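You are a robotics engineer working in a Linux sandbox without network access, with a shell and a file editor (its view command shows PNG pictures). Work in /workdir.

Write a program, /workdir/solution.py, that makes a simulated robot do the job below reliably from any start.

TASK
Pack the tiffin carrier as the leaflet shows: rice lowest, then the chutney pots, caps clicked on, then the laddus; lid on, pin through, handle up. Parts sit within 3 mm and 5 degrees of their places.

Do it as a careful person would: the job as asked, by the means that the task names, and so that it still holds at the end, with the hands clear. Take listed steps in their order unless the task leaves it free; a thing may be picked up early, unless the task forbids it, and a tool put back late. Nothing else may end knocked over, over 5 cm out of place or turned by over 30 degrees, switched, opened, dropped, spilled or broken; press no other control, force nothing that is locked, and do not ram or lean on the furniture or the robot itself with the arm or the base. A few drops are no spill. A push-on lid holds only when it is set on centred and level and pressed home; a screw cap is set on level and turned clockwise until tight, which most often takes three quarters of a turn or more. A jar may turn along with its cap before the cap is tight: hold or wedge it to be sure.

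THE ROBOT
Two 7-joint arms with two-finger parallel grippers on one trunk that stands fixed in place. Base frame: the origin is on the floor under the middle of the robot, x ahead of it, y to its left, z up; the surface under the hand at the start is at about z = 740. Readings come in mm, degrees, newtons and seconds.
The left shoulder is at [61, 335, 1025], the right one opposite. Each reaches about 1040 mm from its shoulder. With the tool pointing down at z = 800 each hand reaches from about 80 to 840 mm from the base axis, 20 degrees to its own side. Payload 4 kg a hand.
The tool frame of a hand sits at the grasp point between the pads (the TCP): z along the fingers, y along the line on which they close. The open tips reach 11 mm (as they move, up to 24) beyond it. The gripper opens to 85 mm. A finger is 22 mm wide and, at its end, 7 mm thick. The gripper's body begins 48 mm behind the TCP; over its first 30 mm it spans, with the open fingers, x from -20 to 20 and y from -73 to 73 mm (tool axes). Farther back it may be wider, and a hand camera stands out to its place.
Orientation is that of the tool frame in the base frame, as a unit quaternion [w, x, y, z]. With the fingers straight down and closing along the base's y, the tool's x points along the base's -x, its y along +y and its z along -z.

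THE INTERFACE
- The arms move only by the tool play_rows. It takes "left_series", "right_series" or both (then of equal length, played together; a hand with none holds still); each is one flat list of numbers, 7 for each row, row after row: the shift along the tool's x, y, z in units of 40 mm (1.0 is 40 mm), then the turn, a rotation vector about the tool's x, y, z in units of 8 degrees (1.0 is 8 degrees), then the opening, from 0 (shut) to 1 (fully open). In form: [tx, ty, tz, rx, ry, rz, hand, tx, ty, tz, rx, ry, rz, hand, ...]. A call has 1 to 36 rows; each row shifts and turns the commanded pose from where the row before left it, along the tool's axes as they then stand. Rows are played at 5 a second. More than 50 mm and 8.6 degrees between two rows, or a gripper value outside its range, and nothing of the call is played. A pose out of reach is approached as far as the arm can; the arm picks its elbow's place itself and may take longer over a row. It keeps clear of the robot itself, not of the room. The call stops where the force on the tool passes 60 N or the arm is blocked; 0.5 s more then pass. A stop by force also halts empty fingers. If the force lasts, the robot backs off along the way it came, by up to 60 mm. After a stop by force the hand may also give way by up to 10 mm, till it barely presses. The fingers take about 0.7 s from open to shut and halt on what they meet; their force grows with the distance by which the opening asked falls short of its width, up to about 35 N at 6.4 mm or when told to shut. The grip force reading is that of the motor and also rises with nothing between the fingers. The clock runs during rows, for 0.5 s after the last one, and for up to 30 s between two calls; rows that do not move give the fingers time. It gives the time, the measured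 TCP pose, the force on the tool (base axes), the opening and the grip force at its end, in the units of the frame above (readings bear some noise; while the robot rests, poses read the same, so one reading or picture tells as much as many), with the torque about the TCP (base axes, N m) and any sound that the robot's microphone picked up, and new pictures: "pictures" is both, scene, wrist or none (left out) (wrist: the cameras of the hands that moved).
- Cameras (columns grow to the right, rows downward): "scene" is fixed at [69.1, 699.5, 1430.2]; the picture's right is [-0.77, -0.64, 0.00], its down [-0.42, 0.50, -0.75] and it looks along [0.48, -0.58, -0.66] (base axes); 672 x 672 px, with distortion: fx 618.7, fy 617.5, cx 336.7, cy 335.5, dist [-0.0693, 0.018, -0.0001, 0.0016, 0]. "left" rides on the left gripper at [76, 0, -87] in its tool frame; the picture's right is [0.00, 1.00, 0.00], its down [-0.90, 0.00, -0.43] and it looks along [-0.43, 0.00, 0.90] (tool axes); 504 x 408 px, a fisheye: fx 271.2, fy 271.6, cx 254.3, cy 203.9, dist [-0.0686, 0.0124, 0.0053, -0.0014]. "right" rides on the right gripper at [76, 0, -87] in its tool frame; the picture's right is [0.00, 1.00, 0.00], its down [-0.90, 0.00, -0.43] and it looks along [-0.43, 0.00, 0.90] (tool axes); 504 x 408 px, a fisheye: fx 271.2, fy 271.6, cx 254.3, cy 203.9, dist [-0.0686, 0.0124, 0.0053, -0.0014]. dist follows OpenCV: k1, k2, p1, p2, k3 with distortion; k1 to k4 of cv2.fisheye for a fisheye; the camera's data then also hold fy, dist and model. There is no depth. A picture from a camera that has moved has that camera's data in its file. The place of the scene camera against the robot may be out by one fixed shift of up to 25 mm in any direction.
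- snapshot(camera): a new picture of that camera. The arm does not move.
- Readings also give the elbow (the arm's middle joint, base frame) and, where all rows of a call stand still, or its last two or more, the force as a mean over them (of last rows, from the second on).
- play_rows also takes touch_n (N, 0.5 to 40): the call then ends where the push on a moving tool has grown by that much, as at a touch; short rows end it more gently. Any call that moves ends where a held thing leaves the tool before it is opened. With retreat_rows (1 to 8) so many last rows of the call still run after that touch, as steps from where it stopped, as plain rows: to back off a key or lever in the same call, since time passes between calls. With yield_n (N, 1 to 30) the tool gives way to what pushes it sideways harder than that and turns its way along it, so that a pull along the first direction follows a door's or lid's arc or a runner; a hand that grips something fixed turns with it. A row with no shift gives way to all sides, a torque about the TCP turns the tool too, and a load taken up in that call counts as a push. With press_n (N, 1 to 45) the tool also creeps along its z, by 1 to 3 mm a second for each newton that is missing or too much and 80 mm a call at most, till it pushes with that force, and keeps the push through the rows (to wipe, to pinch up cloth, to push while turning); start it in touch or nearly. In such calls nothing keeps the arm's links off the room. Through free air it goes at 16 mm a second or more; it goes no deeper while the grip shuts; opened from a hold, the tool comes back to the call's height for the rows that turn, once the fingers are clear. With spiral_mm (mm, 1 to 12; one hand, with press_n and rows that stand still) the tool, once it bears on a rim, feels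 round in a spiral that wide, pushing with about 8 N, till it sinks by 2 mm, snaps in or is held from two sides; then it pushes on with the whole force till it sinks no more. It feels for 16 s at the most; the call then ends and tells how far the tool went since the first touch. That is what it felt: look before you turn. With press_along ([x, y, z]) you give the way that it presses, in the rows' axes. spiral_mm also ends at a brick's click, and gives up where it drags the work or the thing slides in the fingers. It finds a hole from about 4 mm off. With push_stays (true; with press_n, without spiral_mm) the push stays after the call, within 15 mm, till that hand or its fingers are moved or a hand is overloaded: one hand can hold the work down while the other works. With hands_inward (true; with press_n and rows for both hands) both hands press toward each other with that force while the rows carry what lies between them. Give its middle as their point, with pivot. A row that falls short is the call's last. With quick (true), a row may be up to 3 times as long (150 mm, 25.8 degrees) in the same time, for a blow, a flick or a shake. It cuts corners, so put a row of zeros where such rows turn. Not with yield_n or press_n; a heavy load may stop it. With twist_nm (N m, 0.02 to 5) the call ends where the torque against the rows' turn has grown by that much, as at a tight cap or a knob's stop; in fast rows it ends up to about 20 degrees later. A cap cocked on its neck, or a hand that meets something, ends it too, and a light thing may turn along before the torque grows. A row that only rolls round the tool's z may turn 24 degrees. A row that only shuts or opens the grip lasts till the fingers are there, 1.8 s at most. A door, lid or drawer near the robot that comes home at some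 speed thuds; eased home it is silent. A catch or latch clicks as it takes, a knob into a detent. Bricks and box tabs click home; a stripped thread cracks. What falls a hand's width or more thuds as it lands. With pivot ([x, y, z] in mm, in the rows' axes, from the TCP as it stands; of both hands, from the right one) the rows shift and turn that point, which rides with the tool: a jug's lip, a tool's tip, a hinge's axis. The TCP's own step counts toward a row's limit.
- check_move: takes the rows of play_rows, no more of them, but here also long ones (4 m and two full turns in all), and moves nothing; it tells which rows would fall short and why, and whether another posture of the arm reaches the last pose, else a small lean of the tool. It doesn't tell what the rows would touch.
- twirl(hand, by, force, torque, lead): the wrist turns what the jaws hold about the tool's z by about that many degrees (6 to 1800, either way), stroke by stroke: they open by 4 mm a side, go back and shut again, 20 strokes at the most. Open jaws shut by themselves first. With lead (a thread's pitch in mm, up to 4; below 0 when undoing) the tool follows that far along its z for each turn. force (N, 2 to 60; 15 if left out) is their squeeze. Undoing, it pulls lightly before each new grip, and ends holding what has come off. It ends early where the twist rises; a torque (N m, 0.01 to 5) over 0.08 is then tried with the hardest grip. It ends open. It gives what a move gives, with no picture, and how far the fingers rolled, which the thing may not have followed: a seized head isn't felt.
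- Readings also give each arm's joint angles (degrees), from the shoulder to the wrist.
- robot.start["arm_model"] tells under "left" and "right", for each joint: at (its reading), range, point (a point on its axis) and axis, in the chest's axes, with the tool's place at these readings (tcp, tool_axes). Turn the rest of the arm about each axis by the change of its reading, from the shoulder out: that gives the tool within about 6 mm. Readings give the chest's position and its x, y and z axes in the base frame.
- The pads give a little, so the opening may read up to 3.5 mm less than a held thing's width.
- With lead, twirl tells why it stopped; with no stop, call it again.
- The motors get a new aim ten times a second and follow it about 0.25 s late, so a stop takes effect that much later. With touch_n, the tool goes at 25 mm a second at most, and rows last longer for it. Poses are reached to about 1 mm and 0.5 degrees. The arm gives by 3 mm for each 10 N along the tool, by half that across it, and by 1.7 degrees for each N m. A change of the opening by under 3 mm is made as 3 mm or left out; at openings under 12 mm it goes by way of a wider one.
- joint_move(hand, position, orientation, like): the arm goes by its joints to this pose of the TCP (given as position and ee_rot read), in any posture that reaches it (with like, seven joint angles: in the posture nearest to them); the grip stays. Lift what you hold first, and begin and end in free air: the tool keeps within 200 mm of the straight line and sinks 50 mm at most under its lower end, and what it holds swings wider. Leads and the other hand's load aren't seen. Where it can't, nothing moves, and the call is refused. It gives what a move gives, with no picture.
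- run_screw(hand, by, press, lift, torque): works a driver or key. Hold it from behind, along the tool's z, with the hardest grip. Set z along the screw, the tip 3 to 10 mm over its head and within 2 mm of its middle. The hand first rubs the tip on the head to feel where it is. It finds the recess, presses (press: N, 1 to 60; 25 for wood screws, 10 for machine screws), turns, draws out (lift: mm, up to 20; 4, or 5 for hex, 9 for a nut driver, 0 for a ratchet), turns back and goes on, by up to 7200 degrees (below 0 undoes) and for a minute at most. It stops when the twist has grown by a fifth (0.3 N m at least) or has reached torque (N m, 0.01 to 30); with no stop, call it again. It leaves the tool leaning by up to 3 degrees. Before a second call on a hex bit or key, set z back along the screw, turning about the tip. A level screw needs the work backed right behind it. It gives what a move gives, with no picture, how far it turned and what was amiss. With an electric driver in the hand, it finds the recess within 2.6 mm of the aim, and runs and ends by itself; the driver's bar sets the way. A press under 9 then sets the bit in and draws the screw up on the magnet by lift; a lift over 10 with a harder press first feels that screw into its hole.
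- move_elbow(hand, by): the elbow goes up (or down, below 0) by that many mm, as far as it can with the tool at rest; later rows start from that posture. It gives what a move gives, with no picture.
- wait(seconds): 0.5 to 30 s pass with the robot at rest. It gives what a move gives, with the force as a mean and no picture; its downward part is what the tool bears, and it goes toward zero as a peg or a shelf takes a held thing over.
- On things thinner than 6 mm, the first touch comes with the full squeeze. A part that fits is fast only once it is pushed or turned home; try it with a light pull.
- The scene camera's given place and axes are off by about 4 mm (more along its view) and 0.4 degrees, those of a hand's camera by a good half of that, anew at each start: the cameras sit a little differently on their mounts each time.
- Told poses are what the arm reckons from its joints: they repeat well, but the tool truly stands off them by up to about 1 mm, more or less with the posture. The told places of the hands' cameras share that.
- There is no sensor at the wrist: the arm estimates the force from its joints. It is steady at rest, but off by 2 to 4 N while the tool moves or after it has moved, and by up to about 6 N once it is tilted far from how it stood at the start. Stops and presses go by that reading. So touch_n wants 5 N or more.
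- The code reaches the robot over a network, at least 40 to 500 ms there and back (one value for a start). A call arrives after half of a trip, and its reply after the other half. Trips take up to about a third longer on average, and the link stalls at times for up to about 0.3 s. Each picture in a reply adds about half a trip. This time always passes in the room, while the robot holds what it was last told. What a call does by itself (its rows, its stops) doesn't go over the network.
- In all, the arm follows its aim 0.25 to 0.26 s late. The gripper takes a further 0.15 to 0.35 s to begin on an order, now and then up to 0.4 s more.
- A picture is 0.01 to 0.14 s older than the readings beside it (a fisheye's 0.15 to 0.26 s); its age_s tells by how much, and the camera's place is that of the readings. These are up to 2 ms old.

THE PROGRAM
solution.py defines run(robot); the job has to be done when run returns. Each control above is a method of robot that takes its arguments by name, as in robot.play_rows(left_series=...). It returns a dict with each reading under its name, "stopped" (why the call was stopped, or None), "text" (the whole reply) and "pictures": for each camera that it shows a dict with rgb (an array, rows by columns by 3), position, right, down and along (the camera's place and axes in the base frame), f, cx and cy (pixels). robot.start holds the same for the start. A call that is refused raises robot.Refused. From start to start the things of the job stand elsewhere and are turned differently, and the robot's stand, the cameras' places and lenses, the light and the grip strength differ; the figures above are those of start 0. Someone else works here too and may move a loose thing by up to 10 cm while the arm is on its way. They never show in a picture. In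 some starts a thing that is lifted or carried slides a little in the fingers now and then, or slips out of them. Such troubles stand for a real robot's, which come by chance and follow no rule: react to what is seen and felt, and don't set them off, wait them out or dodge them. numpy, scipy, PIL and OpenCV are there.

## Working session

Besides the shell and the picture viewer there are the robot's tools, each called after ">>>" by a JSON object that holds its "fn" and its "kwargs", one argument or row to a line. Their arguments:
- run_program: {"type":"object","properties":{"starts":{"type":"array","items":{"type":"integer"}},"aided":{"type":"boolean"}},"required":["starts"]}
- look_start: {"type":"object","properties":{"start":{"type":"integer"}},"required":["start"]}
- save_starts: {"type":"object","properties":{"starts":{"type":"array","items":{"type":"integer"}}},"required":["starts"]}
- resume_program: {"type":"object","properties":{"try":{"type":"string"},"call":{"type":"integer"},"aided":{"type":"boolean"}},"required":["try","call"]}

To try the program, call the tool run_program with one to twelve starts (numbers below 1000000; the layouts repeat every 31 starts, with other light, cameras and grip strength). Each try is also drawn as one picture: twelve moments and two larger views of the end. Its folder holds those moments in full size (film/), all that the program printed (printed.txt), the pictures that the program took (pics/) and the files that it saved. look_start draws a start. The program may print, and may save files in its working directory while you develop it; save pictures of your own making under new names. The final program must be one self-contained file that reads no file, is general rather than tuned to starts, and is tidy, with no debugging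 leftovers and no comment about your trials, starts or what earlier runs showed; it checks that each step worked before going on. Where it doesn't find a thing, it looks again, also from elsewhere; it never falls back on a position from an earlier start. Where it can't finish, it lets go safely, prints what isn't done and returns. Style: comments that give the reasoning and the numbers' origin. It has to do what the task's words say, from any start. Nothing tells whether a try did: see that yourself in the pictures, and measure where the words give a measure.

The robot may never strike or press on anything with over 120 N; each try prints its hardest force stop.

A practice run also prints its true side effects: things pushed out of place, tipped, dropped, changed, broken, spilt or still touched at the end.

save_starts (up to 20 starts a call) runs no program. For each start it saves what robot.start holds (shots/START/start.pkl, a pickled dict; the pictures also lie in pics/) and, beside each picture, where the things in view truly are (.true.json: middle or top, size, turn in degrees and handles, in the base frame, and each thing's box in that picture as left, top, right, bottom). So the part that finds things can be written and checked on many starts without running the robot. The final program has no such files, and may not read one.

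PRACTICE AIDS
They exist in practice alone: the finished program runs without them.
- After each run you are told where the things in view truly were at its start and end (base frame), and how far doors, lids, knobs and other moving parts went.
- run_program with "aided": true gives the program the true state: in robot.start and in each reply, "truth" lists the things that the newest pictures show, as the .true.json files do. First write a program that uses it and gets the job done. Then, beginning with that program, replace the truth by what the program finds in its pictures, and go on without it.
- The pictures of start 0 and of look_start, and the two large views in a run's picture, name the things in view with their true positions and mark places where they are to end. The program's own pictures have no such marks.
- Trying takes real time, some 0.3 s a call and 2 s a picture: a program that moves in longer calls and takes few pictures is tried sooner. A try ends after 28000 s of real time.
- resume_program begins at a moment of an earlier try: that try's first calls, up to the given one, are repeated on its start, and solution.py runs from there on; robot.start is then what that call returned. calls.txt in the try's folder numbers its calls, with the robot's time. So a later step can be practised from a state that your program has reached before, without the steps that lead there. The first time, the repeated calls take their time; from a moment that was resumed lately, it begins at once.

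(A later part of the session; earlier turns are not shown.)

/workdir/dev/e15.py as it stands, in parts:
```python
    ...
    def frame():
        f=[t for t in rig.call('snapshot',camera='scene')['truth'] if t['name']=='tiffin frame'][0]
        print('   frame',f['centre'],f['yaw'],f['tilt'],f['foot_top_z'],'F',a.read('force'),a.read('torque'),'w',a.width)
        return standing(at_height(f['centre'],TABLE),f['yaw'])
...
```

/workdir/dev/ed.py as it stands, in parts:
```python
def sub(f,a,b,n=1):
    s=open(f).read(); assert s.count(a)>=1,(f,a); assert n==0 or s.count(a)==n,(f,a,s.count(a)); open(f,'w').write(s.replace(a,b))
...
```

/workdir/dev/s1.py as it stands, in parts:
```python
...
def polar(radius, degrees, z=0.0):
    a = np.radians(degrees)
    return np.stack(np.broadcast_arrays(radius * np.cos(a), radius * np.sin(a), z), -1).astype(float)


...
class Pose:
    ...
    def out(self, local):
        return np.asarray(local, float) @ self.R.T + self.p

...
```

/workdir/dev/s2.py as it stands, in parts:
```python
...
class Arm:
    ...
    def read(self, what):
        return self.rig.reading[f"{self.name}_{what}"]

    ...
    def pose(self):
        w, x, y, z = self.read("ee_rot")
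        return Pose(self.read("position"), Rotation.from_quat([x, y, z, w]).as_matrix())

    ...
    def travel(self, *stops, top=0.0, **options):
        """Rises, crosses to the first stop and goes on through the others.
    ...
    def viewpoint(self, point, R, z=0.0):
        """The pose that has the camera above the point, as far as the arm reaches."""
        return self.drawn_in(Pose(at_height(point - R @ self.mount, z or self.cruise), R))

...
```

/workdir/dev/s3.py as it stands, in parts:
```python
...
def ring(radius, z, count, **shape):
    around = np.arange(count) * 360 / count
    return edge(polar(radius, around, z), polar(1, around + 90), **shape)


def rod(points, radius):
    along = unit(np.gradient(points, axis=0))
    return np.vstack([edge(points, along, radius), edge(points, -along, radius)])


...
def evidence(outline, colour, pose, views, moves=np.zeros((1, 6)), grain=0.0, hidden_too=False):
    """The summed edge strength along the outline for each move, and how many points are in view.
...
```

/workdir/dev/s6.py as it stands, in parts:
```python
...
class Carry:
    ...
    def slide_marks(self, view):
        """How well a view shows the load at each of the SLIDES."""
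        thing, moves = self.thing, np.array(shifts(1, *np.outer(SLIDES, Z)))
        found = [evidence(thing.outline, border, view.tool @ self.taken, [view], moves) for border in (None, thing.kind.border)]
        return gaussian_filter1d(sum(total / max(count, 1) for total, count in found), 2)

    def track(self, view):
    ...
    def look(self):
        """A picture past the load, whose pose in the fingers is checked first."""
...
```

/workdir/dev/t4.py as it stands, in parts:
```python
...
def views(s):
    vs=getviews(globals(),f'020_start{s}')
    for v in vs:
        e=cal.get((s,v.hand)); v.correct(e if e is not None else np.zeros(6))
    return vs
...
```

```bash
cd /workdir/dev; cat s6.py | sed -n 400,760p
```

```text
        for number, carry in sorted(self.packed.items()):
            # A tier or the lid hides all that came before, and the hand can't get at it under what comes after.
            layer = {slot: c for slot, c in layer.items() if not (c.thing.is_big or carry.thing.is_big)}
            layer[round(heading(STEPS[number].place))] = carry
        return list(layer.values())

    def arm_near(self, p):
        return min(self.arms, key=lambda arm: apart(arm.shoulder, p))

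    def use(self, arm):
        """Only one arm is over the table at a time; with None, neither is."""
        if self.active not in (None, arm):
            self.active.park()
        self.active = arm
        return arm

    def sweep(self, arm, stations, skew):
        views = []
        for bearing, far, roll, lean in stations:
            pose = arm.station((bearing + skew) * arm.side, far + 2 * skew, arm.cruise + 20, roll * arm.side, lean)
            self.use(arm).travel(arm.drawn_in(pose), opening=FULL_OPENING)
            views.append(arm.look())
        return views

    def survey(self):
        """Finds what is left to pack, each time from other places. Returns what has moved since the last time."""
        wanted = Counter(["frame"] + [STEPS[number].name for number in self.todo])
        before, skew = self.scene, (0, 9, -9)[self.surveys % 3]
        self.surveys += 1
        self.use(None)
        views = {arm: self.sweep(arm, SURVEY, skew) for arm in self.arms[::-1]}
        table = TableMap(sum(views.values(), []))
        for arm in self.arms:
            outer = [(62, far, 0, -20) for far in (600, 380)
                     if table.on_table[table.cells(arm.station(62 * arm.side, far, 0).p)]]
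            views[arm] += self.sweep(arm, outer, skew)
        if not before:  # an arm that sees too little of the table to calibrate on has no work there either
            errors = {arm: calibrate(views[arm]) for arm in self.arms}
            views = {arm: views[arm] for arm in self.arms if errors[arm] is not None}
        table = TableMap(sum(views.values(), []))
        known, stack = [], (0, FOLDED)
        if before:
            doubtful = [t for t in before.loose if isinstance(t, Fallen)] + [self.carry and self.carry.thing]
            known = [t for t in (before.frame, *before.loose) if t not in doubtful and t.stays(table.views)]
            stack = before.frame.stacked, before.frame.raised
        things = find_things(table, wanted, known, *stack)
        if not any(thing.name == "frame" for thing in things):
            raise Trouble("the frame is not to be seen")
        self.arms = [arm for arm in self.arms if arm in views]
        self.scene = scene = Scene(table, things, self.arms, self.setbacks, before.touches if before else [])
        if self.missing():
            scene.mark_odd_spots()
        table.forget_pictures()
        for arm in () if before else self.arms:
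            # Views from close over free table tell the camera's shift from its turn.
            spots = islice(scene.free_poses(Thing("tier", standing(Z)), [arm]), 1)
            error = calibrate(views[arm] + [view for spot in spots for view in self.close_views(arm, spot.p)])
            arm.mount_error = errors[arm] if error is None else error
        self.use(None)
        return [thing for thing in scene.loose if before and thing not in known]

    def look_closely(self, names, p, reach=16):
        """Which of the small things lies near a place on the table, and how; None if none does."""
        arm, spots = self.arm_near(p), self.scene.spots_around(p, reach)
        views = self.close_views(arm, p) or [self.use(arm).travel(arm.viewpoint(p, arm.pose.R)) or arm.look()]
        return next(filter(None, (examine(name, spots, views) for name in names if len(spots))), None)

    def follow(self, thing, reach=16):
        """Puts what a close look shows in the place of a small thing, and returns it. A fallen pot may be any."""
        self.scene.loose.remove(thing)
        names = sorted((name for name in KINDS if name.endswith(thing.shape)), key=lambda name: name != thing.name)
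        found = self.look_closely(names, thing.pose.p, reach)
        self.scene.loose += filter(None, [found])
        return found

    def search_frame(self):
        """A missing small thing that lies in the top tier, else a packed one that has been knocked; or None."""
        scene, frame = self.scene, self.scene.frame
        layer = [carry for carry in self.uppermost() if carry.thing.shape in Fallen.SHAPES]
        if frame.stacked not in (1, 2, 3) or not (layer or self.missing_small()):
            return None
        arm = self.arm_near(frame.pose.p)
        views = [self.overview(arm)]
        views += [arm.travel(arm.viewpoint(p, views[0].tool.R)) or arm.look() for p in frame.pose.out(polar(55, (90, 210, 330)))]
        scene.inside = [carry.thing for carry in layer if any(carry.inspect(frame, view) for view in views)]

        def find(name):
            rest = views
            for thing in scene.inside:
                if thing.shape in (name.split()[-1], "cap"):  # what could be taken for it
                    rest = [view.without(thing.hull()) for view in rest]
            return examine(name, frame.spots_inside(), rest)

        stray = next(filter(None, map(find, self.missing_small())), None)
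        for carry in layer:
            if not stray and carry.thing not in scene.inside and carry.thing.shape != "cap":
                self.book(carry, False)
                stray = find(carry.thing.name)
        return stray

    def find_stray(self):
        """Looks for a small thing that the survey has missed, in the frame and at odd spots. The clearest find counts."""
        best = self.search_frame()
        for p in self.scene.odd if self.missing_small() else ():
            if best is None or best.strength < 0.33:
                found = self.look_closely(self.missing_small(), p)
                best = max(filter(None, (best, found)), key=lambda thing: thing.strength, default=None)
        if best:
            self.scene.loose.append(best)
            self.scene.odd = [p for p in self.scene.odd if self.missing() and apart(p, best.pose.p) > 40]

    def stand_up(self, thing):
        """Brings a fallen thing upright onto the table, looking after each move how it has come to lie."""
        scene, name = self.scene, thing.name
        for _ in range(6):
            if not isinstance(thing, Fallen):
                return
            stand = scene.turning_stand(thing, thing.pose)
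            if stand:
                self.take(stand, Carry.turn_upright)
            if stand or self.shift_low(thing) or self.set_aside(thing):
                thing = self.follow(thing, 40)  # a cap falls over by 32 mm
            elif not thing.on_table:
                scene.give += 4
            elif not self.make_room(thing):
                break
        raise Trouble(f"the {name} can't be stood upright")

    def shift_low(self, thing):
        take = thing.on_table and self.scene.any_stand(thing)
        leave = take and self.scene.low_way(take)
        if leave:
            self.take(take, low=True).leave(leave)
        return bool(leave)

    def take_stock(self, moved):
        """After a setback: makes sure how things lie, and stands up on the table what has fallen."""
        scene, last = self.scene, self.carry
        for thing in moved:
            if thing.shape in Fallen.SHAPES:
                self.follow(thing)
        for carry in self.packed.values():
            carry.left_at = None  # the frame may have been moved since
        if last and last.number is not None and last.thing.shape not in Fallen.SHAPES and last.thing.name in self.missing():
            self.book(last)  # it may have dropped into its place
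        for carry in self.uppermost():
            if carry.thing.shape not in Fallen.SHAPES:
                self.confirm(carry)
        for _ in range(6):
            self.find_stray()
            fallen = [thing for thing in scene.loose if isinstance(thing, Fallen)]
            if not fallen:
                break
            self.stand_up(fallen[0])
        if self.missing() and self.setbacks < 2:  # later on, it may come to light as others are packed
            raise Trouble("not found: " + ", ".join(self.missing()))
        if self.packed:
            self.true_up(self.overview(self.uppermost()[-1].arm))

    def close_views(self, arm, point):
        """Views of a point of the table from 200 mm off, from as many as three sides."""
        views, obstacles = [], self.scene.obstacles()
        for lean, yaw in product((0, 20, -40, -20), range(0, 360, 20)):
            R = pointing_down(yaw, lean)
            way = arm.ascent(Pose(at_height(point, TABLE) - 110 * R[:, 2], R))
            if len(views) < 3 and all(apart(way[0].out(arm.mount), view.camera.p) > 110 for view in views) \
                    and arm.ease(way[0]) > 1 and all(clearance(arm.balls(p, FULL_OPENING), obstacles) > 15 for p in way):
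                self.use(arm).travel(*way[::-1], opening=FULL_OPENING)
                views.append(arm.look())
        return views

    def overview(self, arm, attempt=0):
        """A picture from above the frame, with an upright on either side and the fingers out of the way."""
        frame = self.scene.frame
        poses = [arm.viewpoint(frame.pose.p, pointing_down(frame.pose.yaw + yaw, lean))
                 for lean in (-20, -10, 0, 10) for yaw in (270, 90, 240, 300, 60, 120)]
        misses = [apart(pose.out(arm.mount), frame.pose.p) + 999 * (arm.ease(pose) < -1) for pose in poses]
        self.use(arm).travel(poses[np.argsort(np.maximum(misses, 30), kind="stable")[attempt]], opening=FULL_OPENING)
        view = arm.look()
        if not self.todo:
            frame.find_handle(view)
        if not frame.refit([view], 6):
            raise Trouble("the frame is no longer where it was")
        return view

    def take(self, stand, action=Carry.close, low=False):
        self.use(stand.arm)
        self.carry = Carry(self.scene, stand, low)
        self.carry.reach(action)
        return self.carry

    def set_aside(self, thing, kept=(), then=None):
        way = self.scene.way_aside(thing, kept, then)
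        if way:
            self.take(way[0]).leave(way[1])
        return bool(way)

    def make_room(self, thing):
        """Sets the nearest neighbour aside that stands within a hand's width of the thing."""
        around = np.array([(*thing.pose.p, thing.kind.radius + 90)])
        gaps = {t: clearance(around, [t.posts()]) for t in self.scene.loose if t is not thing}
        return any(self.set_aside(t, kept=[around]) for t in sorted(gaps, key=gaps.get) if gaps[t] < 0)

    def lay_pin_flat(self, pin):
        arm = self.use(self.arm_near(pin.pose.p))
        R = pointing_down(heading(arm.shoulder - pin.pose.p), -20)
        # Its height shows only in views from both sides.
        pin.locate([arm.travel(arm.viewpoint(pin.pose.out((80, side, 0)), R)) or arm.look() for side in (-110, 110, 0)])
        if not (self.set_aside(pin, then=len(STEPS) - 1) or self.set_aside(pin)):
            raise Trouble("the pin can't be reached")

    def prepare(self):
        """Lays the pin flat, and puts the empty frame where the hands can work in it."""
        scene = self.scene
        if not self.packed and (not scene.suits(scene.frame.pose, 1.5) or scene.shuts_in(scene.frame.pose, scene.loose)):
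            scene.goal = scene.frame_goal()
        for pin in [t for t in scene.loose if t.shape == "pin" and not t.is_flat]:
            self.lay_pin_flat(pin)
        while scene.goal:
            for thing in scene.in_the_way(scene.goal.p):
                if not self.set_aside(thing):
                    raise Trouble(f"the {thing.name} is in the way")
            take, leave = scene.frame_way(scene.goal)
            self.take(take).leave(leave)
            self.overview(take.arm)
            if abs(wrap(leave.pose.yaw - scene.goal.yaw)) < 1:
                scene.goal = None

    def plan(self, number):
        """A stand and a fitting for a step. A thing out of reach or hemmed in is first put elsewhere."""
        scene, name = self.scene, STEPS[number].name
        for _ in range(4):
            things = [t for t in scene.loose if t.name == name and not isinstance(t, Fallen)]
            if not things:
                raise Trouble(f"no upright {name} is to be seen")
            things.sort(key=lambda t: apart(t.pose.p, scene.frame.pose.p), reverse=True)
            way = scene.direct_way(number, [(t, t.pose) for t in things])
            if way:
                return way
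            if not (any(self.set_aside(t, then=number) for t in things) or self.make_room(things[0])):
                break
        raise Trouble(f"the {name} can't be brought to its place")

    def step(self, number):
        stand, fitting = self.plan(number)
        scene, thing = self.scene, stand.thing
        if thing.shape == "pin":
            self.overview(stand.arm)
        carry = self.take(stand)
        carry.number, carry.grasp = number, Pose(0 * Z, fitting.place.R) @ stand.hold.tool
        # The aim lies halfway between the leaflet's place in the frame and that in the tier below.
        carry.aim = fitting.place.p + self.offset / 2 * (thing.shape != "pin")
        if thing.shape == "pin":
            carry.thread(fitting)
        else:
            carry.pack(fitting, self.packed[number - len(POT_SLOTS)] if thing.shape == "cap" else None)
        scene.loose.remove(thing)
        self.book(carry)
        view = self.confirm(carry)
        scene.fresh, scene.touches, scene.setbacks, self.setbacks = False, [], 0, 0
        self.true_up(view)

    def confirm(self, carry):
        """A view from above that shows a packed thing at its place. For a cap, its click is proof enough."""
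        for attempt in range(3):
            view = self.overview(carry.arm, attempt)
            if carry.inspect(self.scene.frame, view) or attempt == 2 and carry.thing.shape == "cap":
                return view
        self.book(carry, False)
        raise Trouble(f"the {carry.thing.name} is not at its place")

    def true_up(self, view):
        """Nudges the uppermost things to their places; a hand that packs one may also have brushed the next."""
        frame = self.scene.frame

        def excess(carry):
            # A pot shifts again under its cap. Of the 3 mm allowed, over half is left for the picture's error.
            return apart(carry.seen, carry.aim) - {"pot": 2.5, "tier": 1, "lid": 1}.get(carry.thing.shape, 1.2)

        for nudges_left in range(4, -1, -1):
            worst = max((c for c in self.uppermost() if c.inspect(frame, view)), key=excess, default=None)
            if worst and worst.thing.is_big:
                self.offset = flat(worst.seen)
            if not (worst and excess(worst) > 0 and nudges_left):
                return
            self.use(worst.arm)
            worst.nudge(frame)
            view = self.overview(worst.arm)

    def raise_handle(self):
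        """Swings the handle up to its stop by its grip, until a picture shows it there."""
        frame = self.scene.frame
        arm, R = next(handle_ways(self.arms, frame.pose), (None, None))
        if arm is None:
            raise Trouble("the handle can't be reached")
        for each in self.arms:
            each.cruise = TABLE + HINGE_Z + HANDLE_REACH + 45
        for _ in range(4):
            self.overview(arm)
            if frame.raised > RAISED - 3:
                self.finished = True
                return self.use(None)
            arc = [handle_grasp(frame.pose, R, raised) for raised in np.arange(frame.raised, RAISED + 2.5, 2.5)]
            arm.travel(*arm.ascent(arc[0])[:2:-1], opening=30)
            try:
                if not arm.feel(arc[0], 5):
                    arm.grip(11.5)  # lightly, so that the grip can roll between the pads
                    arm.play(arc, still=2)
            except Slip as slip:
                print(slip)
            finally:
                arm.grip(30)
                arm.move(arm.pose.moved(-20 * arm.pose.R[:, 2]), step=10)
        raise Trouble("the handle does not stay up")

    def put_down(self):
        """Frees the hand, on free table if there is any."""
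        carry, scene = self.carry, self.scene
        if carry is None or carry.in_hand is None:
            return
        carry.low, kept = False, [np.array([(*scene.frame.pose.p, 250)])]  # the frame may have been moved by 100 mm
        for _ in range(4):
            if not carry.grips():
                break
            stand = carry.thing is not scene.frame and scene.free_stand(carry.arm, carry.thing, carry.hold, kept)
            try:
                return carry.leave(stand or carry.source)
            except Trouble as trouble:
                print(trouble)
                kept.append(np.array([(*(stand or carry.source).pose.p, 80)]))
        else:
            carry.arm.feel(carry.arm.pose.lifted_to(TABLE), 5)
        carry.release()

    def run(self):
        for arm in self.arms:
            arm.park()
        while not self.finished and self.setbacks < 10 and self.surveys < 50:
            try:
                self.put_down()
                self.take_stock(self.survey())
                self.prepare()
                while self.todo:
                    self.step(self.todo[0])
                self.raise_handle()
            except Trouble as trouble:
                print(trouble)
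                self.setbacks += not isinstance(trouble, Slip)  # slips come by chance, and are no fault of the way
        self.put_down()
        self.use(None)


def run(robot):
    job = Job(robot)
    try:
        job.run()
    except Trouble as trouble:
        print(trouble)
    if not job.finished:
        print("Not done:", ", ".join([STEPS[number].name for number in job.todo] + ["handle"]))
```

```bash
cd /workdir/dev; sed -n '/def posts/,/^$/p' s4.py | head -60; grep -n "np.linspace(-0.8, 0.8" -B6 -A3 s4.py; cat ed.py
```

```text
    def posts(self):
        steps = {"laddu": ((27, 20.5), (35, 16), (40, 9)), "lid": ((13, 69), (30, 14))}
        return placed(self.pose, np.array([(0, 0, *step) for step in
                                           steps.get(self.name, [(self.kind.height, self.kind.radius)])]))

    def posts(self):
        return np.array([(*self.pose.p + self.middle * Z, self.kind.radius)])

    def posts(self):
        """The top tier is an open ring, so the fingers may go into it."""
        arch = handle_line(np.arange(1, 180, 2.5), self.raised)
        thick = np.where(np.abs(arch[:, :1]) < 28, 5.5, 2)
        rows = [np.hstack([arch + thick * Z, thick]),
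                [(x * UPRIGHT_X, y, FRAME_TOP, 1.6) for x in (-1, 1) for y in np.linspace(-9.5, 9.5, 7)],
                [(*point, 1.2) for point in polar(68, np.arange(0, 360, 3), self.rim[0, 2] + 1)]]
        if self.stacked == 4:
            rows.append([(0, 0, self.top, 14), (0, 0, self.top - 18, 62)])
        return placed(self.pose, np.vstack(rows))

    def posts(self):
        line = self.pose.out(np.outer(np.arange(-6, PIN_TIP, 6), X))
        thick = np.where(np.arange(len(line))[:, None] < 3, PIN_HEAD + 1, 3)
        return np.hstack([line + thick * Z, thick])

142-            self.middle, end = self.half * abs(cos) + radius * sin, self.half - 0.5
143-            rims = np.vstack([ring(radius, end, 48), ring(radius - 0.5, -end, 48)])
144-            # Of a pot, the arcs on top show best; of a cap, the border of its blue.
145-            self.outline = np.vstack([
146-                rims[rims[:, 2] * cos > end / 2] if abs(cos) > 0.5 else rims[:0],
147-                ring(radius, end, 48, wall=2 * end) if self.shape == "cap" else rims[rims[:, 0] * sin < -0.4 * radius],
148:                rod(np.outer(np.linspace(-0.8, 0.8, int(0.7 * self.half)) * self.half, Z), radius)[:None if sin > 0.5 else 0]])
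149-            self.body = rims[::2, :3]
150-        self.kind = self.kind._replace(radius=np.linalg.norm(self.body, axis=1).max(),
151-                                       border="blue" if self.shape == "cap" else None)
def sub(f,a,b,n=1):
    s=open(f).read(); assert s.count(a)>=1,(f,a); assert n==0 or s.count(a)==n,(f,a,s.count(a)); open(f,'w').write(s.replace(a,b))
def between(f,a,b,new):
    s=open(f).read(); i=s.index(a); j=s.index(b,i); open(f,'w').write(s[:i]+new+s[j:])
```

```bash
cd /workdir/dev; mkdir -p bak40; cp s[1-6].py bak40/; cat > p21.py <<'EOF'
from ed import *
sub('s4.py','''            self.outline = np.vstack([
                rims[rims[:, 2] * cos > end / 2] if abs(cos) > 0.5 else rims[:0],
                ring(radius, end, 48, wall=2 * end) if self.shape == "cap" else rims[rims[:, 0] * sin < -0.4 * radius],
                rod(np.outer(np.linspace(-0.8, 0.8, int(0.7 * self.half)) * self.half, Z), radius)[:None if sin > 0.5 else 0]])
''','''            sides = rod(np.outer(np.linspace(-0.8, 0.8, int(0.7 * self.half)) * self.half, Z), radius)
            self.outline = np.vstack([
                rims[rims[:, 2] * cos > end / 2] if abs(cos) > 0.5 else rims[:0],
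                ring(radius, end, 48, wall=2 * end) if self.shape == "cap" else rims[rims[:, 0] * sin < -0.4 * radius],
                sides if sin > 0.5 else sides[:0]])
''')
sub('s6.py','''        found = [evidence(thing.outline, border, view.tool @ self.taken, [view], moves) for border in (None, thing.kind.border)]
''','''        found = [evidence(thing.outline, border, view.tool @ self.taken, [view], moves)
                 for border in (None, thing.kind.border)]
''')
sub('s6.py','''        views += [arm.travel(arm.viewpoint(p, views[0].tool.R)) or arm.look() for p in frame.pose.out(polar(55, (90, 210, 330)))]
''','''        for p in frame.pose.out(polar(55, (90, 210, 330))):
            arm.travel(arm.viewpoint(p, views[0].tool.R))
            views.append(arm.look())
''')
EOF
python3 p21.py && bash mk2.sh s1.py s2.py s3.py s4.py s5.py s6.py && python3 lint.py && python3 -c "
import ast;ast.parse(open('/workdir/solution.py').read())"; grep -n -i -E "open\(|pickle|import os|truth|trial|start [0-9]|run 0|debug|dbg" /workdir/solution.py; head -40 /workdir/solution.py
```

```text
undefined set()
unused {'_'}
self attrs set()
lines 2318 long []
"""Packs the tiffin carrier in the leaflet's order.

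Lengths are in mm, angles in degrees. "Frame axes" have their origin on the
table under the middle of the carrier's frame, x through the two uprights and
y towards the side on which the handle lies folded.
"""
from collections import Counter, namedtuple
from contextlib import suppress
from copy import copy
from functools import cached_property, lru_cache, partial
from itertools import chain, combinations, islice, product

import cv2
import numpy as np
from scipy.ndimage import gaussian_filter1d
from scipy.optimize import least_squares
from scipy.spatial.distance import cdist
from scipy.spatial.transform import Rotation

TABLE = 740.0
X, Y, Z = np.eye(3)


class Trouble(Exception):
    """A step could not be done."""


class Slip(Trouble):
    """A held thing has left the fingers."""


class OutOfReach(Trouble):
    """The arm has gone as far as it can, which is short of its goal."""


# ---------------------------------------------------------------- geometry

def unit(v):
    v = np.asarray(v, float)
    return v / (np.linalg.norm(v, axis=-1, keepdims=True) + 1e-12)
```

>>> {"fn": "run_program", "kwargs": {
  "starts": [310,343,387,421,460,470]
}}

```text
start 310: the program ran to its end; ended at 1785 s after 723 calls; force stops 0; side effects: none; picture: runs/040_start310/film.png
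truly, at the start (base frame, mm): tiffin frame middle [541.0, 25.0, 843.0], turned -68.0 degrees; rice tier middle [484.0, 221.0, 767.0], turned -100.0 degrees; tiffin tier middle [650.0, 235.0, 767.0], turned -90.0 degrees; tiffin tier middle [650.0, 405.0, 767.0], turned -90.0 degrees; chutney pot middle [433.0, -400.0, 755.0], turned -136.0 degrees; chutney pot middle [593.0, -144.0, 755.0], turned 180.0 degrees; chutney pot middle [602.0, -240.0, 755.0], turned -132.0 degrees; laddu middle [423.0, -117.0, 759.0], turned -32.0 degrees; laddu middle [511.0, -195.0, 759.0], turned 76.0 degrees; laddu middle [575.0, -357.0, 759.0], turned 78.0 degrees; laddu middle [503.0, -298.0, 759.0], turned 54.0 degrees; tiffin lid middle [469.0, 425.0, 755.0], turned -46.0 degrees; locking pin middle [832.0, -250.0, 746.0], turned 166.0 degrees; blue pot cap middle [694.0, -82.0, 745.0], turned 152.0 degrees; blue pot cap middle [378.0, 46.0, 745.0], turned 14.0 degrees; blue pot cap middle [426.0, -266.0, 745.0], turned 156.0 degrees
truly, at the end (base frame, mm): tiffin frame middle [535.0, 25.0, 843.0], turned -70.0 degrees; rice tier middle [534.0, 24.0, 770.0], turned -147.0 degrees; tiffin tier middle [535.0, 26.0, 820.0], turned -72.0 degrees; tiffin tier middle [535.0, 25.0, 870.0], turned 75.0 degrees; tiffin lid middle [534.0, 24.0, 908.0], turned 27.0 degrees; locking pin middle [535.0, 24.0, 927.0], turned -70.0 degrees
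something is in the way of the tier
the right arm was stopped in row 7 (right hand): the held thing left the tool
the left arm was stopped in row 7 (left hand): the held thing left the tool

start 343: the program ran to its end; ended at 1665 s after 664 calls; force stops 0; side effects: none; picture: runs/040_start343/film.png
truly, at the start (base frame, mm): tiffin frame middle [600.0, -43.0, 843.0], turned -93.0 degrees; rice tier middle [452.0, 154.0, 767.0], turned 19.0 degrees; tiffin tier middle [636.0, 127.0, 767.0], turned -94.0 degrees; tiffin tier middle [641.0, 325.0, 767.0], turned -85.0 degrees; chutney pot middle [446.0, -321.0, 755.0], turned 159.0 degrees; chutney pot middle [464.0, -100.0, 755.0], turned -61.0 degrees; chutney pot middle [765.0, -339.0, 755.0], turned -122.0 degrees; laddu middle [511.0, -242.0, 759.0], turned 55.0 degrees; laddu middle [723.0, -108.0, 759.0], turned 5.0 degrees; laddu middle [550.0, -442.0, 759.0], turned 45.0 degrees; laddu middle [492.0, -508.0, 759.0], turned -96.0 degrees; tiffin lid middle [457.0, 351.0, 755.0], turned -72.0 degrees; locking pin middle [794.0, -95.0, 746.0], turned 82.0 degrees; blue pot cap middle [846.0, -44.0, 745.0], turned 117.0 degrees; blue pot cap middle [609.0, -267.0, 745.0], turned 4.0 degrees; blue pot cap middle [446.0, -432.0, 745.0], turned 179.0 degrees
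truly, at the end (base frame, mm): tiffin frame middle [600.0, -43.0, 843.0], turned -83.0 degrees; rice tier middle [600.0, -42.0, 770.0], turned -137.0 degrees; tiffin tier middle [600.0, -42.0, 820.0], turned -94.0 degrees; tiffin tier middle [600.0, -41.0, 870.0], turned 62.0 degrees; tiffin lid middle [600.0, -41.0, 908.0], turned -10.0 degrees; locking pin middle [600.0, -43.0, 927.0], turned -82.0 degrees
the left arm was stopped in row 9 (left hand): the held thing left the tool

start 387: the program ran to its end; ended at 1658 s after 694 calls; force stops 0; side effects: none; picture: runs/040_start387/film.png
truly, at the start (base frame, mm): tiffin frame middle [596.0, -113.0, 843.0], turned -88.0 degrees; rice tier middle [462.0, 74.0, 767.0], turned -91.0 degrees; tiffin tier middle [640.0, 97.0, 767.0], turned -87.0 degrees; tiffin tier middle [677.0, 279.0, 767.0], turned -74.0 degrees; chutney pot middle [773.0, -287.0, 755.0], turned 44.0 degrees; chutney pot middle [467.0, -85.0, 755.0], turned -33.0 degrees; chutney pot middle [572.0, -537.0, 755.0], turned -133.0 degrees; laddu middle [785.0, -124.0, 759.0], turned -91.0 degrees; laddu middle [860.0, -349.0, 759.0], turned -6.0 degrees; laddu middle [429.0, -226.0, 759.0], turned -75.0 degrees; laddu middle [488.0, -473.0, 759.0], turned 133.0 degrees; tiffin lid middle [501.0, 283.0, 755.0], turned -88.0 degrees; locking pin middle [690.0, -314.0, 751.0], turned 103.0 degrees; blue pot cap middle [481.0, -555.0, 745.0], turned -152.0 degrees; blue pot cap middle [496.0, -386.0, 745.0], turned -7.0 degrees; blue pot cap middle [564.0, -288.0, 745.0], turned -168.0 degrees
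truly, at the end (base frame, mm): tiffin frame middle [598.0, -112.0, 843.0], turned -88.0 degrees; rice tier middle [600.0, -112.0, 770.0], turned 108.0 degrees; tiffin tier middle [600.0, -111.0, 820.0], turned -127.0 degrees; tiffin tier middle [598.0, -112.0, 870.0], turned 29.0 degrees; laddu middle [572.0, -141.0, 868.0], turned 67.0 degrees; laddu middle [624.0, -83.0, 868.0], turned 46.0 degrees; laddu middle [569.0, -85.0, 868.0], turned -47.0 degrees; laddu middle [627.0, -139.0, 868.0], turned 15.0 degrees; tiffin lid middle [598.0, -111.0, 908.0], turned -92.0 degrees; locking pin middle [598.0, -113.0, 927.0], turned -87.0 degrees
the frame is no longer where it was
the frame is no longer where it was

start 421: the program ran to its end; ended at 2304 s after 937 calls; force stops 0; side effects: none; picture: runs/040_start421/film.png
truly, at the start (base frame, mm): tiffin frame middle [610.0, -36.0, 843.0], turned 5.0 degrees; rice tier middle [480.0, 185.0, 767.0], turned -90.0 degrees; tiffin tier middle [660.0, 185.0, 767.0], turned -103.0 degrees; tiffin tier middle [665.0, 399.0, 767.0], turned -113.0 degrees; chutney pot middle [426.0, -142.0, 755.0], turned 172.0 degrees; chutney pot middle [460.0, 31.0, 755.0], turned 116.0 degrees; chutney pot middle [549.0, -255.0, 755.0], turned 45.0 degrees; laddu middle [734.0, 40.0, 759.0], turned -69.0 degrees; laddu middle [471.0, -279.0, 759.0], turned 147.0 degrees; laddu middle [535.0, -330.0, 759.0], turned 3.0 degrees; laddu middle [583.0, -175.0, 759.0], turned 146.0 degrees; tiffin lid middle [464.0, 413.0, 755.0], turned 59.0 degrees; locking pin middle [733.0, -251.0, 751.0], turned -173.0 degrees; blue pot cap middle [466.0, -62.0, 745.0], turned 116.0 degrees; blue pot cap middle [812.0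, -277.0, 745.0], turned -6.0 degrees; blue pot cap middle [466.0, -434.0, 745.0], turned 139.0 degrees
truly, at the end (base frame, mm): tiffin frame middle [603.0, -35.0, 843.0], turned -88.0 degrees; rice tier middle [604.0, -36.0, 770.0], turned -174.0 degrees; tiffin tier middle [603.0, -36.0, 870.0], turned 25.0 degrees; tiffin tier middle [603.0, -35.0, 820.0], turned -10.0 degrees; tiffin lid middle [604.0, -36.0, 908.0], turned 116.0 degrees; locking pin middle [604.0, -36.0, 927.0], turned -88.0 degrees
truly, parts that move: tiffin handle turns from -100 (shut) to 0 (open) degrees: -100 at the start, -100 to -2.3 on the way, -2.7 at the end
the pin is no longer where it was
the right arm was stopped in row 3 (right hand): the held thing left the tool
the right arm was stopped in row 7 (right hand): the held thing left the tool
the right arm was stopped in row 13 (right hand): the held thing left the tool
the right arm was stopped in row 5 (right hand): the held thing left the tool

start 460: the program ran to its end; ended at 2741 s after 909 calls; force stops 0; side effects: tiffin pot on the floor; picture: runs/040_start460/film.png
truly, at the start (base frame, mm): tiffin frame middle [557.0, -83.0, 843.0], turned 127.0 degrees; rice tier middle [485.0, 143.0, 767.0], turned -87.0 degrees; tiffin tier middle [655.0, 136.0, 767.0], turned -87.0 degrees; tiffin tier middle [658.0, 345.0, 767.0], turned -67.0 degrees; chutney pot middle [710.0, -399.0, 755.0], turned 153.0 degrees; chutney pot middle [598.0, -577.0, 755.0], turned 111.0 degrees; chutney pot middle [406.0, -397.0, 755.0], turned -39.0 degrees; laddu middle [599.0, -251.0, 759.0], turned 43.0 degrees; laddu middle [756.0, -22.0, 759.0], turned 33.0 degrees; laddu middle [565.0, -389.0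, 759.0], turned -89.0 degrees; laddu middle [452.0, -275.0, 759.0], turned 121.0 degrees; tiffin lid middle [467.0, 330.0, 755.0], turned -89.0 degrees; locking pin middle [850.0, -176.0, 746.0], turned 113.0 degrees; blue pot cap middle [403.0, -133.0, 745.0], turned -102.0 degrees; blue pot cap middle [524.0, -283.0, 745.0], turned 83.0 degrees; blue pot cap middle [509.0, -498.0, 745.0], turned 151.0 degrees
truly, at the end (base frame, mm): tiffin frame middle [556.0, -84.0, 843.0], turned -83.0 degrees; rice tier middle [556.0, -84.0, 771.0], turned -160.0 degrees; tiffin tier middle [556.0, -84.0, 821.0], turned -112.0 degrees; tiffin tier middle [658.0, 345.0, 767.0], turned -67.0 degrees; chutney pot middle [533.0, -54.0, 814.0], turned 166.0 degrees; laddu middle [599.0, -251.0, 759.0], turned 43.0 degrees; laddu middle [756.0, -22.0, 759.0], turned 33.0 degrees; laddu middle [565.0, -389.0, 759.0], turned -89.0 degrees; laddu middle [452.0, -275.0, 759.0], turned 121.0 degrees; tiffin lid middle [467.0, 330.0, 755.0], turned -89.0 degrees; locking pin middle [850.0, -176.0, 746.0], turned 113.0 degrees; blue pot cap middle [403.0, -133.0, 745.0], turned -102.0 degrees; blue pot cap middle [524.0, -283.0, 745.0], turned 83.0 degrees; blue pot cap middle [509.0, -498.0, 745.0], turned 151.0 degrees
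truly, parts that move: tiffin handle turns from -100 (shut) to 0 (open) degrees: -100 at the start, -100 to -100 on the way, -100 at the end
the right arm was stopped in row 13 (right hand): the held thing left the tool
not found: white pot
not found: white pot
the white pot can't be stood upright
the white pot can't be stood upright
no upright white pot is to be seen
the white pot can't be stood upright
the white pot can't be stood upright
no upright white pot is to be seen
no upright white pot is to be seen
the white pot can't be stood upright
Not done: white pot, cap, cap, cap, tier, laddu, laddu, laddu, laddu, lid, pin, handle

start 470: the program ran to its end; ended at 1547 s after 633 calls; force stops 0; side effects: none; picture: runs/040_start470/film.png
truly, at the start (base frame, mm): tiffin frame middle [558.0, -32.0, 843.0], turned -97.0 degrees; rice tier middle [479.0, 235.0, 767.0], turned -107.0 degrees; tiffin tier middle [678.0, 148.0, 767.0], turned -93.0 degrees; tiffin tier middle [686.0, 381.0, 767.0], turned -90.0 degrees; chutney pot middle [826.0, 11.0, 755.0], turned -94.0 degrees; chutney pot middle [546.0, -164.0, 755.0], turned 35.0 degrees; chutney pot middle [425.0, -449.0, 755.0], turned -8.0 degrees; laddu middle [429.0, 46.0, 759.0], turned 118.0 degrees; laddu middle [679.0, 22.0, 759.0], turned 175.0 degrees; laddu middle [428.0, -135.0, 759.0], turned 137.0 degrees; laddu middle [628.0, -415.0, 759.0], turned 25.0 degrees; tiffin lid middle [519.0, 471.0, 755.0], turned 2.0 degrees; locking pin middle [730.0, -303.0, 746.0], turned -87.0 degrees; blue pot cap middle [531.0, -491.0, 745.0], turned -115.0 degrees; blue pot cap middle [440.0, -281.0, 745.0], turned -85.0 degrees; blue pot cap middle [537.0, -332.0, 745.0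], turned 103.0 degrees
truly, at the end (base frame, mm): tiffin frame middle [551.0, -39.0, 843.0], turned -87.0 degrees; rice tier middle [552.0, -40.0, 770.0], turned 165.0 degrees; tiffin tier middle [552.0, -39.0, 820.0], turned -112.0 degrees; tiffin tier middle [552.0, -39.0, 870.0], turned 2.0 degrees; tiffin lid middle [552.0, -38.0, 908.0], turned 58.0 degrees; locking pin middle [550.0, -39.0, 927.0], turned -87.0 degrees
```

```bash
cd /workdir/runs; ls 040_start460 | head; ls 040_start460/pics | wc -l; grep -n -i "left the tool" -B12 -A12 040_start460/calls.txt | cut -c1-260 | head -80; cat /workdir/dev/m2.py
```

```text
calls.txt
film
film.png
pics
printed.txt
solution.py
646
import sys,pickle,numpy as np,cv2
run=sys.argv[1]; ims=[]
for n in sys.argv[2:]:
    d=pickle.load(open(f'/workdir/runs/{run}/v{int(n):03d}.pkl','rb'))
    im=d['pic']['rgb'][...,::-1].copy(); cv2.putText(im,n,(5,20),0,0.7,(0,0,255),2); ims.append(im)
    for t in d['truth'] or []:
        if 'frame' in t['name']: print(n,'frame',np.round(t['centre']),t['yaw'],t.get('tilt'))
while len(ims)%3: ims.append(0*ims[0])
cv2.imwrite('/workdir/v/m.png',np.vstack([np.hstack(ims[i:i+3]) for i in range(0,len(ims),3)]))
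```

View /workdir/runs/040_start460/film.png

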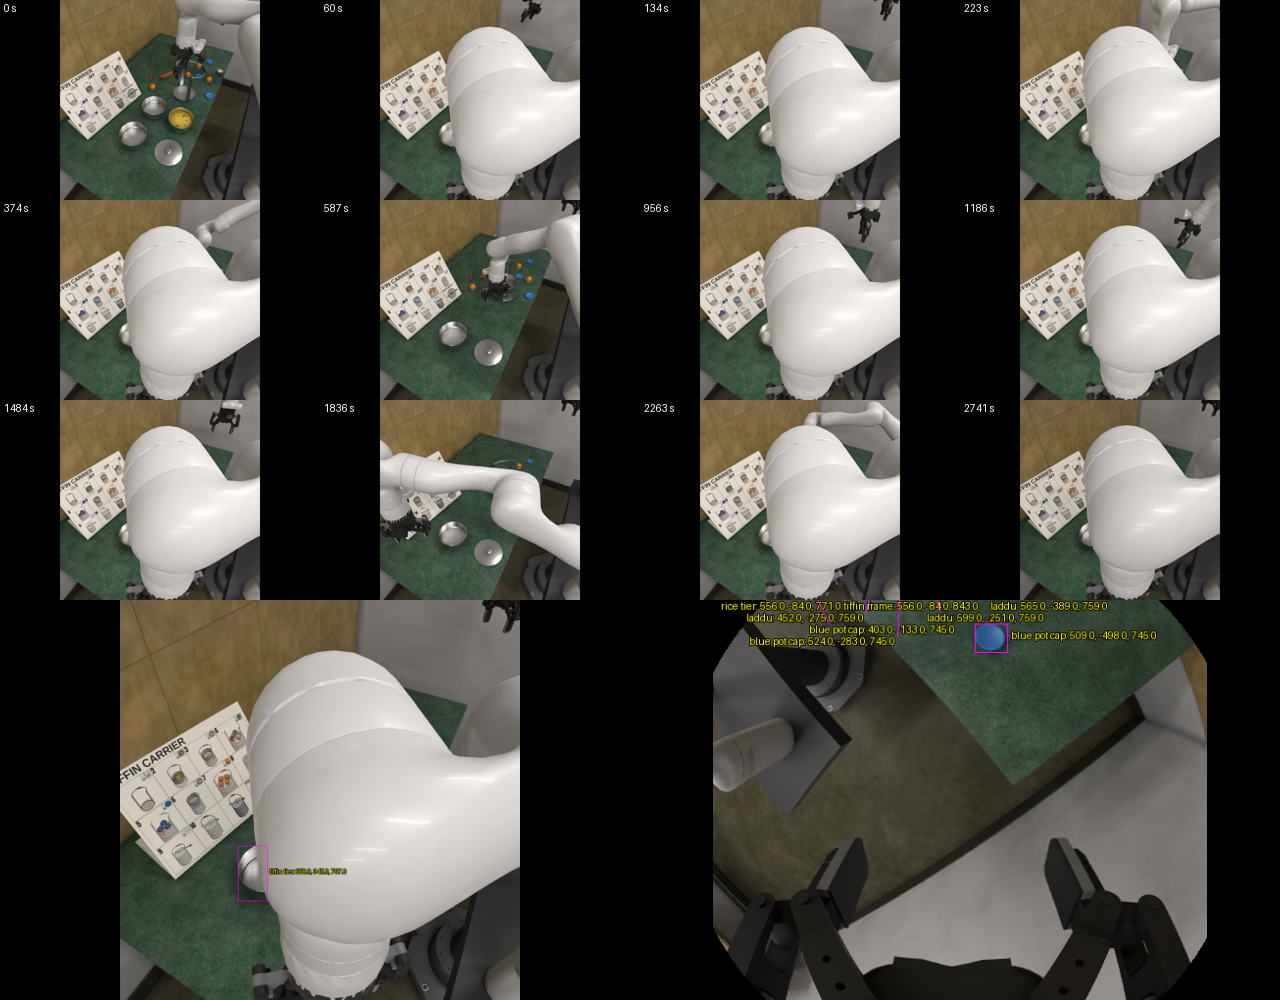

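```bash
cd /workdir/runs/040_start460; head -5 calls.txt | cut -c1-300; grep -n -v -E "play_rows|snapshot" calls.txt | head -20 | cut -c1-200; wc -l calls.txt; sed -n 230,300p calls.txt | cut -c1-200; ls pics | head -8
```

```text
1 1.4 s play_rows
2 14.1 s joint_move
3 16.5 s play_rows
4 20.1 s joint_move
5 23.6 s play_rows
2:2 14.1 s joint_move
4:4 20.1 s joint_move
16:16 48.4 s move_elbow
19:19 53.2 s joint_move
31:31 81.3 s move_elbow
35:35 110.1 s move_elbow
40:40 127.8 s move_elbow
43:43 136.4 s joint_move
51:51 171.5 s joint_move
62:62 195.3 s move_elbow
120:120 336.6 s move_elbow
144:144 390.7 s move_elbow
156:156 418.2 s move_elbow
169:169 448.9 s move_elbow
182:182 475.9 s joint_move
194:194 503.4 s move_elbow
197:197 507.9 s joint_move
209:209 536.7 s move_elbow
212:212 543.9 s joint_move
224:224 571.4 s joint_move
909 calls.txt
230 594.9 s play_rows
231 595.1 s snapshot
232 600.7 s play_rows
233 610.1 s joint_move
234 618.1 s play_rows
235 619.4 s play_rows
236 619.5 s snapshot
237 627.5 s play_rows
238 633.4 s play_rows
239 633.6 s snapshot
240 641.7 s play_rows
241 644.4 s play_rows
242 644.5 s snapshot
243 654.3 s play_rows
244 654.5 s snapshot
245 662.6 s play_rows
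246 666.7 s play_rows
247 667.9 s move_elbow
248 668.0 s snapshot
249 674.8 s play_rows
250 676.5 s move_elbow
251 676.7 s snapshot
252 682.7 s play_rows
253 685.6 s joint_move
254 692.5 s play_rows
255 694.1 s move_elbow
256 694.2 s snapshot
257 702.2 s play_rows
258 704.3 s play_rows
259 704.5 s snapshot
260 712.2 s play_rows
261 713.7 s move_elbow
262 713.9 s snapshot
263 719.3 s play_rows
264 729.9 s joint_move
265 733.2 s play_rows
266 733.4 s snapshot
267 736.3 s play_rows
268 736.5 s snapshot
269 740.4 s play_rows
270 741.9 s move_elbow
271 742.0 s snapshot
272 745.0 s play_rows
273 745.1 s snapshot
274 749.9 s play_rows
275 750.1 s snapshot
276 757.0 s play_rows
277 758.7 s move_elbow
278 758.9 s snapshot
279 761.0 s play_rows
280 763.9 s joint_move
281 767.2 s play_rows
282 767.4 s snapshot
283 770.4 s play_rows
284 770.5 s snapshot
285 774.5 s play_rows
286 775.9 s move_elbow
287 776.1 s snapshot
288 779.0 s play_rows
289 779.2 s snapshot
290 783.9 s play_rows
291 784.1 s snapshot
292 791.1 s play_rows
293 792.8 s move_elbow
294 792.9 s snapshot
295 797.8 s play_rows
296 800.7 s joint_move
297 805.9 s play_rows
298 806.1 s snapshot
299 808.1 s play_rows
300 808.3 s snapshot
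000_left.json
000_left.png
000_right.json
000_right.png
000_scene.json
000_scene.png
008_left.json
008_left.png
```

```bash
cd /workdir/dev; cat s2.py
```

```text
# -------------------------------------------------------------------- arms

UPPER_ARM, FOREARM, WRIST_TO_TCP = 420.8, 314.3, 309.2  # from the arm model's joint points
ROW_MM, ROW_DEGREES, FULL_OPENING = 40.0, 8.0, 85.0     # units of play_rows
CRUISE = TABLE + 280  # here a held tier, 53 mm under the TCP, passes 20 mm over the frame


class Arm:
    """One arm, moved along straight legs with its elbow up."""

    def __init__(self, rig, name):
        self.rig, self.name = rig, name
        self.side = 1 if name == "left" else -1
        chest = np.array(rig.reading["chest position"], float)
        first, second = rig.reading["arm_model"][name]["point"][:2]
        self.shoulder = chest + at_height(first, second[2])
        self.opening = FULL_OPENING  # as commanded
        self.cruise = CRUISE         # the height at which it crosses the table
        self.pivot = np.zeros(3)     # the point, in tool axes, that keeps to straight lines
        self.mount, self.mount_error = None, np.zeros(6)
        self.parking = self.station(40 * self.side, 400, 1130, -90 * self.side)

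    def read(self, what):
        return self.rig.reading[f"{self.name}_{what}"]

    @property
    def pose(self):
        w, x, y, z = self.read("ee_rot")
        return Pose(self.read("position"), Rotation.from_quat([x, y, z, w]).as_matrix())

    @property
    def width(self):
        return float(self.read("grip_width"))

    def station(self, bearing, far, z, roll=0.0, lean=0.0):
        """A pose as seen from the shoulder; at a roll of 0 the camera is on the far side."""
        return Pose(at_height(self.shoulder + polar(far, bearing), z), pointing_down(bearing + 180 + roll, lean))

    def posture(self, pose):
        """The elbow-up posture for a pose."""
        to_wrist = pose.p - WRIST_TO_TCP * pose.R[:, 2] - self.shoulder
        far = np.linalg.norm(to_wrist)
        d = min(max(far, 150), UPPER_ARM + FOREARM - 1)
        pitch = np.arccos(to_wrist[2] / far) - np.arccos((UPPER_ARM ** 2 + d * d - FOREARM ** 2) / (2 * UPPER_ARM * d))
        upper = unit(flat(to_wrist)) * np.sin(pitch) + Z * np.cos(pitch)
        fore = unit(to_wrist * d / far - UPPER_ARM * upper)
        return dict(far=far, bearing=heading(to_wrist), pitch=np.degrees(pitch), fore=fore,
                    elbow=angle_between(upper, fore), wrist=angle_between(fore, pose.R[:, 2]),
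                    roll=-heading(fore @ pose.R))

    def reach(self, pose):
        """Margin, roughly in degrees, to a straight elbow and to the end of joint 6."""
        q = self.posture(pose)
        return min((722 - q["far"]) / 2, 110 - q["wrist"])

    def ease(self, pose):
        """Margin to all limits of the arm; a pose can be used from 0 up."""
        q = self.posture(pose)
        return min(self.reach(pose), (q["far"] - 300) / 2, q["wrist"] - 18,
                   156 - abs(q["roll"]), 80 - abs(self.side * q["bearing"] - 20))

    def drawn_in(self, pose):
        """The pose, drawn towards the shoulder as far as the arm's reach asks."""
        inward = unit(flat(self.shoulder - pose.p))
        for _ in range(12):
            margin = self.reach(pose)
            if margin > -0.2:
                break
            pose = pose.moved(inward * (0.5 - 2.2 * margin))
        return pose

    def balls(self, pose, width):
        """Hand, wrist joint and forearm at a pose, for `clearance`."""
        wrist = pose.p - WRIST_TO_TCP * pose.R[:, 2]
        forearm = wrist - np.outer((0, 50, 100, 150), self.posture(pose)["fore"])
        return np.vstack([placed(pose, hand_balls(round(width))), np.column_stack([forearm, np.full(4, 55)])])

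    def wound(self, pose):
        """The pose's yaw and tilt, the yaw counted so that joint 7 needn't cross its stop.

        The stop lies where the camera points back along the forearm.
        """
        q, (yaw, tilt) = self.posture(pose), yaw_and_tilt(pose.R)
        near = q["bearing"] + 180 - q["roll"]
        return np.array([near + wrap(yaw - near), *tilt])

    def legs(self, stops, step):
        """Poses through the stops, one for a row, with a gentle start and end of each leg.

        The tilt turns along with the yaw, which keeps a load level. Short
        steps turn slowly too: the wrist lags, and would cut a fast swing by 4 mm.
        """
        poses = []
        for a, b in zip(stops, stops[1:]):
            first, change = self.wound(a), self.wound(b) - self.wound(a)
            if abs(wrap(change[0])) < 10:
                change[0] = wrap(change[0])
            start, way = a.out(self.pivot), b.out(self.pivot) - a.out(self.pivot)
            count = int(np.ceil(max(np.linalg.norm(way) / step, np.linalg.norm(change) / min(step / 2, 7.5), 1e-6)))
            for share in np.cumsum([0.5] + [1.0] * (count - 1) + [0.5]) / count:
                yaw, *tilt = first + share * change
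                R = turn(Z, yaw) @ turn(tilt, 1) @ DOWN
                poses.append(Pose(start + share * way - R @ self.pivot, R))
        return poses

    def ascent(self, pose, slant=False, top=0.0):
        """Poses from this one up to a height, upright or slanting with the tool, drawn in to stay in reach."""
        back = slant * flat(pose.R[:, 2]) / pose.R[2, 2]
        rise = max((top or self.cruise) - pose.p[2], 0)
        heights = [h for h in (5, 15, *range(35, 300, 25)) if h < rise - 4] + [rise]
        return [pose] + [self.drawn_in(pose.moved(h * Z + max(h - 15, 0) * back)) for h in heights]

    def crossing(self, start, goal):
        return [self.drawn_in(p) for p in self.legs([start, goal], 36)[:-1]] + [goal]

    def play(self, poses, opening=None, still=0, **options):
        """Plays the poses, one a row. Returns whether that ended at a touch.

        Rows are counted from the measured pose, which takes out the arm's sag.
        """
        if opening is not None:
            self.opening = float(np.clip(opening, 0, FULL_OPENING))
        poses = list(poses)
        poses += [poses[-1] if poses else self.pose] * still
        while poses:
            here, series = self.pose, []
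            while poses and len(series) < 36 * 7:
                step = here.inverse() @ poses[0]
                row = np.concatenate([step.p / ROW_MM, turn_vector(step.R) / ROW_DEGREES])
                length = max(np.linalg.norm(row[:3]) / 1.2, np.linalg.norm(row[3:]) / 1.05)
                if length > 1:  # more than a row may take
                    row /= np.ceil(length)
                    here = here @ Pose(row[:3] * ROW_MM, turn(row[3:], ROW_DEGREES))
                else:
                    here = poses.pop(0)
                series += [*map(float, row), self.opening / FULL_OPENING]
            reply = self.rig.call("play_rows", **{f"{self.name}_series": series}, **options)
            if reply["stopped"] and "touch_n" in options and "as was asked" in reply["stopped"]:
                return True
            if reply["stopped"]:
                kind = Slip if "left the tool" in reply["stopped"] else Trouble
                raise kind(f"the {self.name} arm was {reply['stopped'].split(';')[0]}")
            if "out of reach" in reply["text"] and difference(self.pose, here) > 3:
                raise OutOfReach(f"the {self.name} arm can't reach its goal")
        return False

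    def move(self, *stops, step=40.0, **options):
        return self.play(self.legs([self.pose, *stops], step), **options)

    def feel(self, goal, step):
        """Moves until something is met, and returns whether it was.

        The force reading wanders by up to 4 N, so a touch must come twice at one place.
        """
        last = None
        while self.move(goal, step=step, touch_n=6, still=2):
            if last is not None and np.linalg.norm(self.pose.p - last) < 2:
                return True
            last = self.pose.p
        return False

    def travel(self, *stops, top=0.0, **options):
        """Rises, crosses to the first stop and goes on through the others.

        Two still rows end it, as a picture is up to 0.26 s older than its readings.
        """
        up = self.ascent(self.pose, top=top)
        self.play(up[1:] + self.crossing(up[-1], stops[0]) + list(stops[1:]), still=2, **options)
        # The arm spreads each roll over its joints, which swings the elbow aside; joint 3 shows how far.
        _, pitch, swing = self.read("joint angles")[:3]
        if abs(swing) > 25 and pitch > 10:
            self.rig.call("move_elbow", hand=self.name, by=150)

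    def grip(self, opening):
        """Sets the opening. A thing that is lost as the fingers close still lies between them, so they go on."""
        for _ in range(3):
            with suppress(Slip):
                self.play([], opening, still=3)
                break

    def park(self):
        """Rises from any posture and goes by the joints into the elbow-up one, beside the work."""
        up = self.ascent(self.pose, top=self.cruise + 40)
        near = at_height(self.shoulder + 400 * unit(flat(up[-1].p - self.shoulder)), 1110)
        with suppress(OutOfReach):  # in another posture the arm reaches less far, but it still rises
            self.play(up[1:] + self.legs([up[-1], Pose(near, pointing_down(yaw_and_tilt(up[-1].R)[0]))], 40))
        q = self.posture(self.parking)
        like = [-self.side * q["bearing"], q["pitch"], 0, q["elbow"], 0, q["wrist"], self.side * q["roll"]]
        x, y, z, w = Rotation.from_matrix(self.parking.R).as_quat()
        self.rig.call("joint_move", hand=self.name, position=[float(v) for v in self.parking.p],
                      orientation=[float(v) for v in (w, x, y, z)], like=[float(v) for v in like])

    def viewpoint(self, point, R, z=0.0):
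        """The pose that has the camera above the point, as far as the arm reaches."""
        return self.drawn_in(Pose(at_height(point - R @ self.mount, z or self.cruise), R))

    def look(self):
        picture = self.rig.call("snapshot", camera=self.name)["pictures"][self.name]
        if self.mount is None:
            self.mount = self.pose.into(picture["position"])
        return View(picture, self.pose, self.width, self.mount, self.mount_error)


class Rig:
    """The robot and its latest readings."""

    def __init__(self, robot):
        self.robot, self.reading = robot, dict(robot.start)
        self.arms = (Arm(self, "right"), Arm(self, "left"))
        self.clicks = 0  # heard so far

    def call(self, control, **arguments):
        try:
            reply = getattr(self.robot, control)(**arguments)
        except self.robot.Refused as refusal:
            raise Trouble(f"{control} was refused: {refusal}") from None
        self.reading.update(reply)
        self.clicks += "snap" in reply["text"]
        return reply
```

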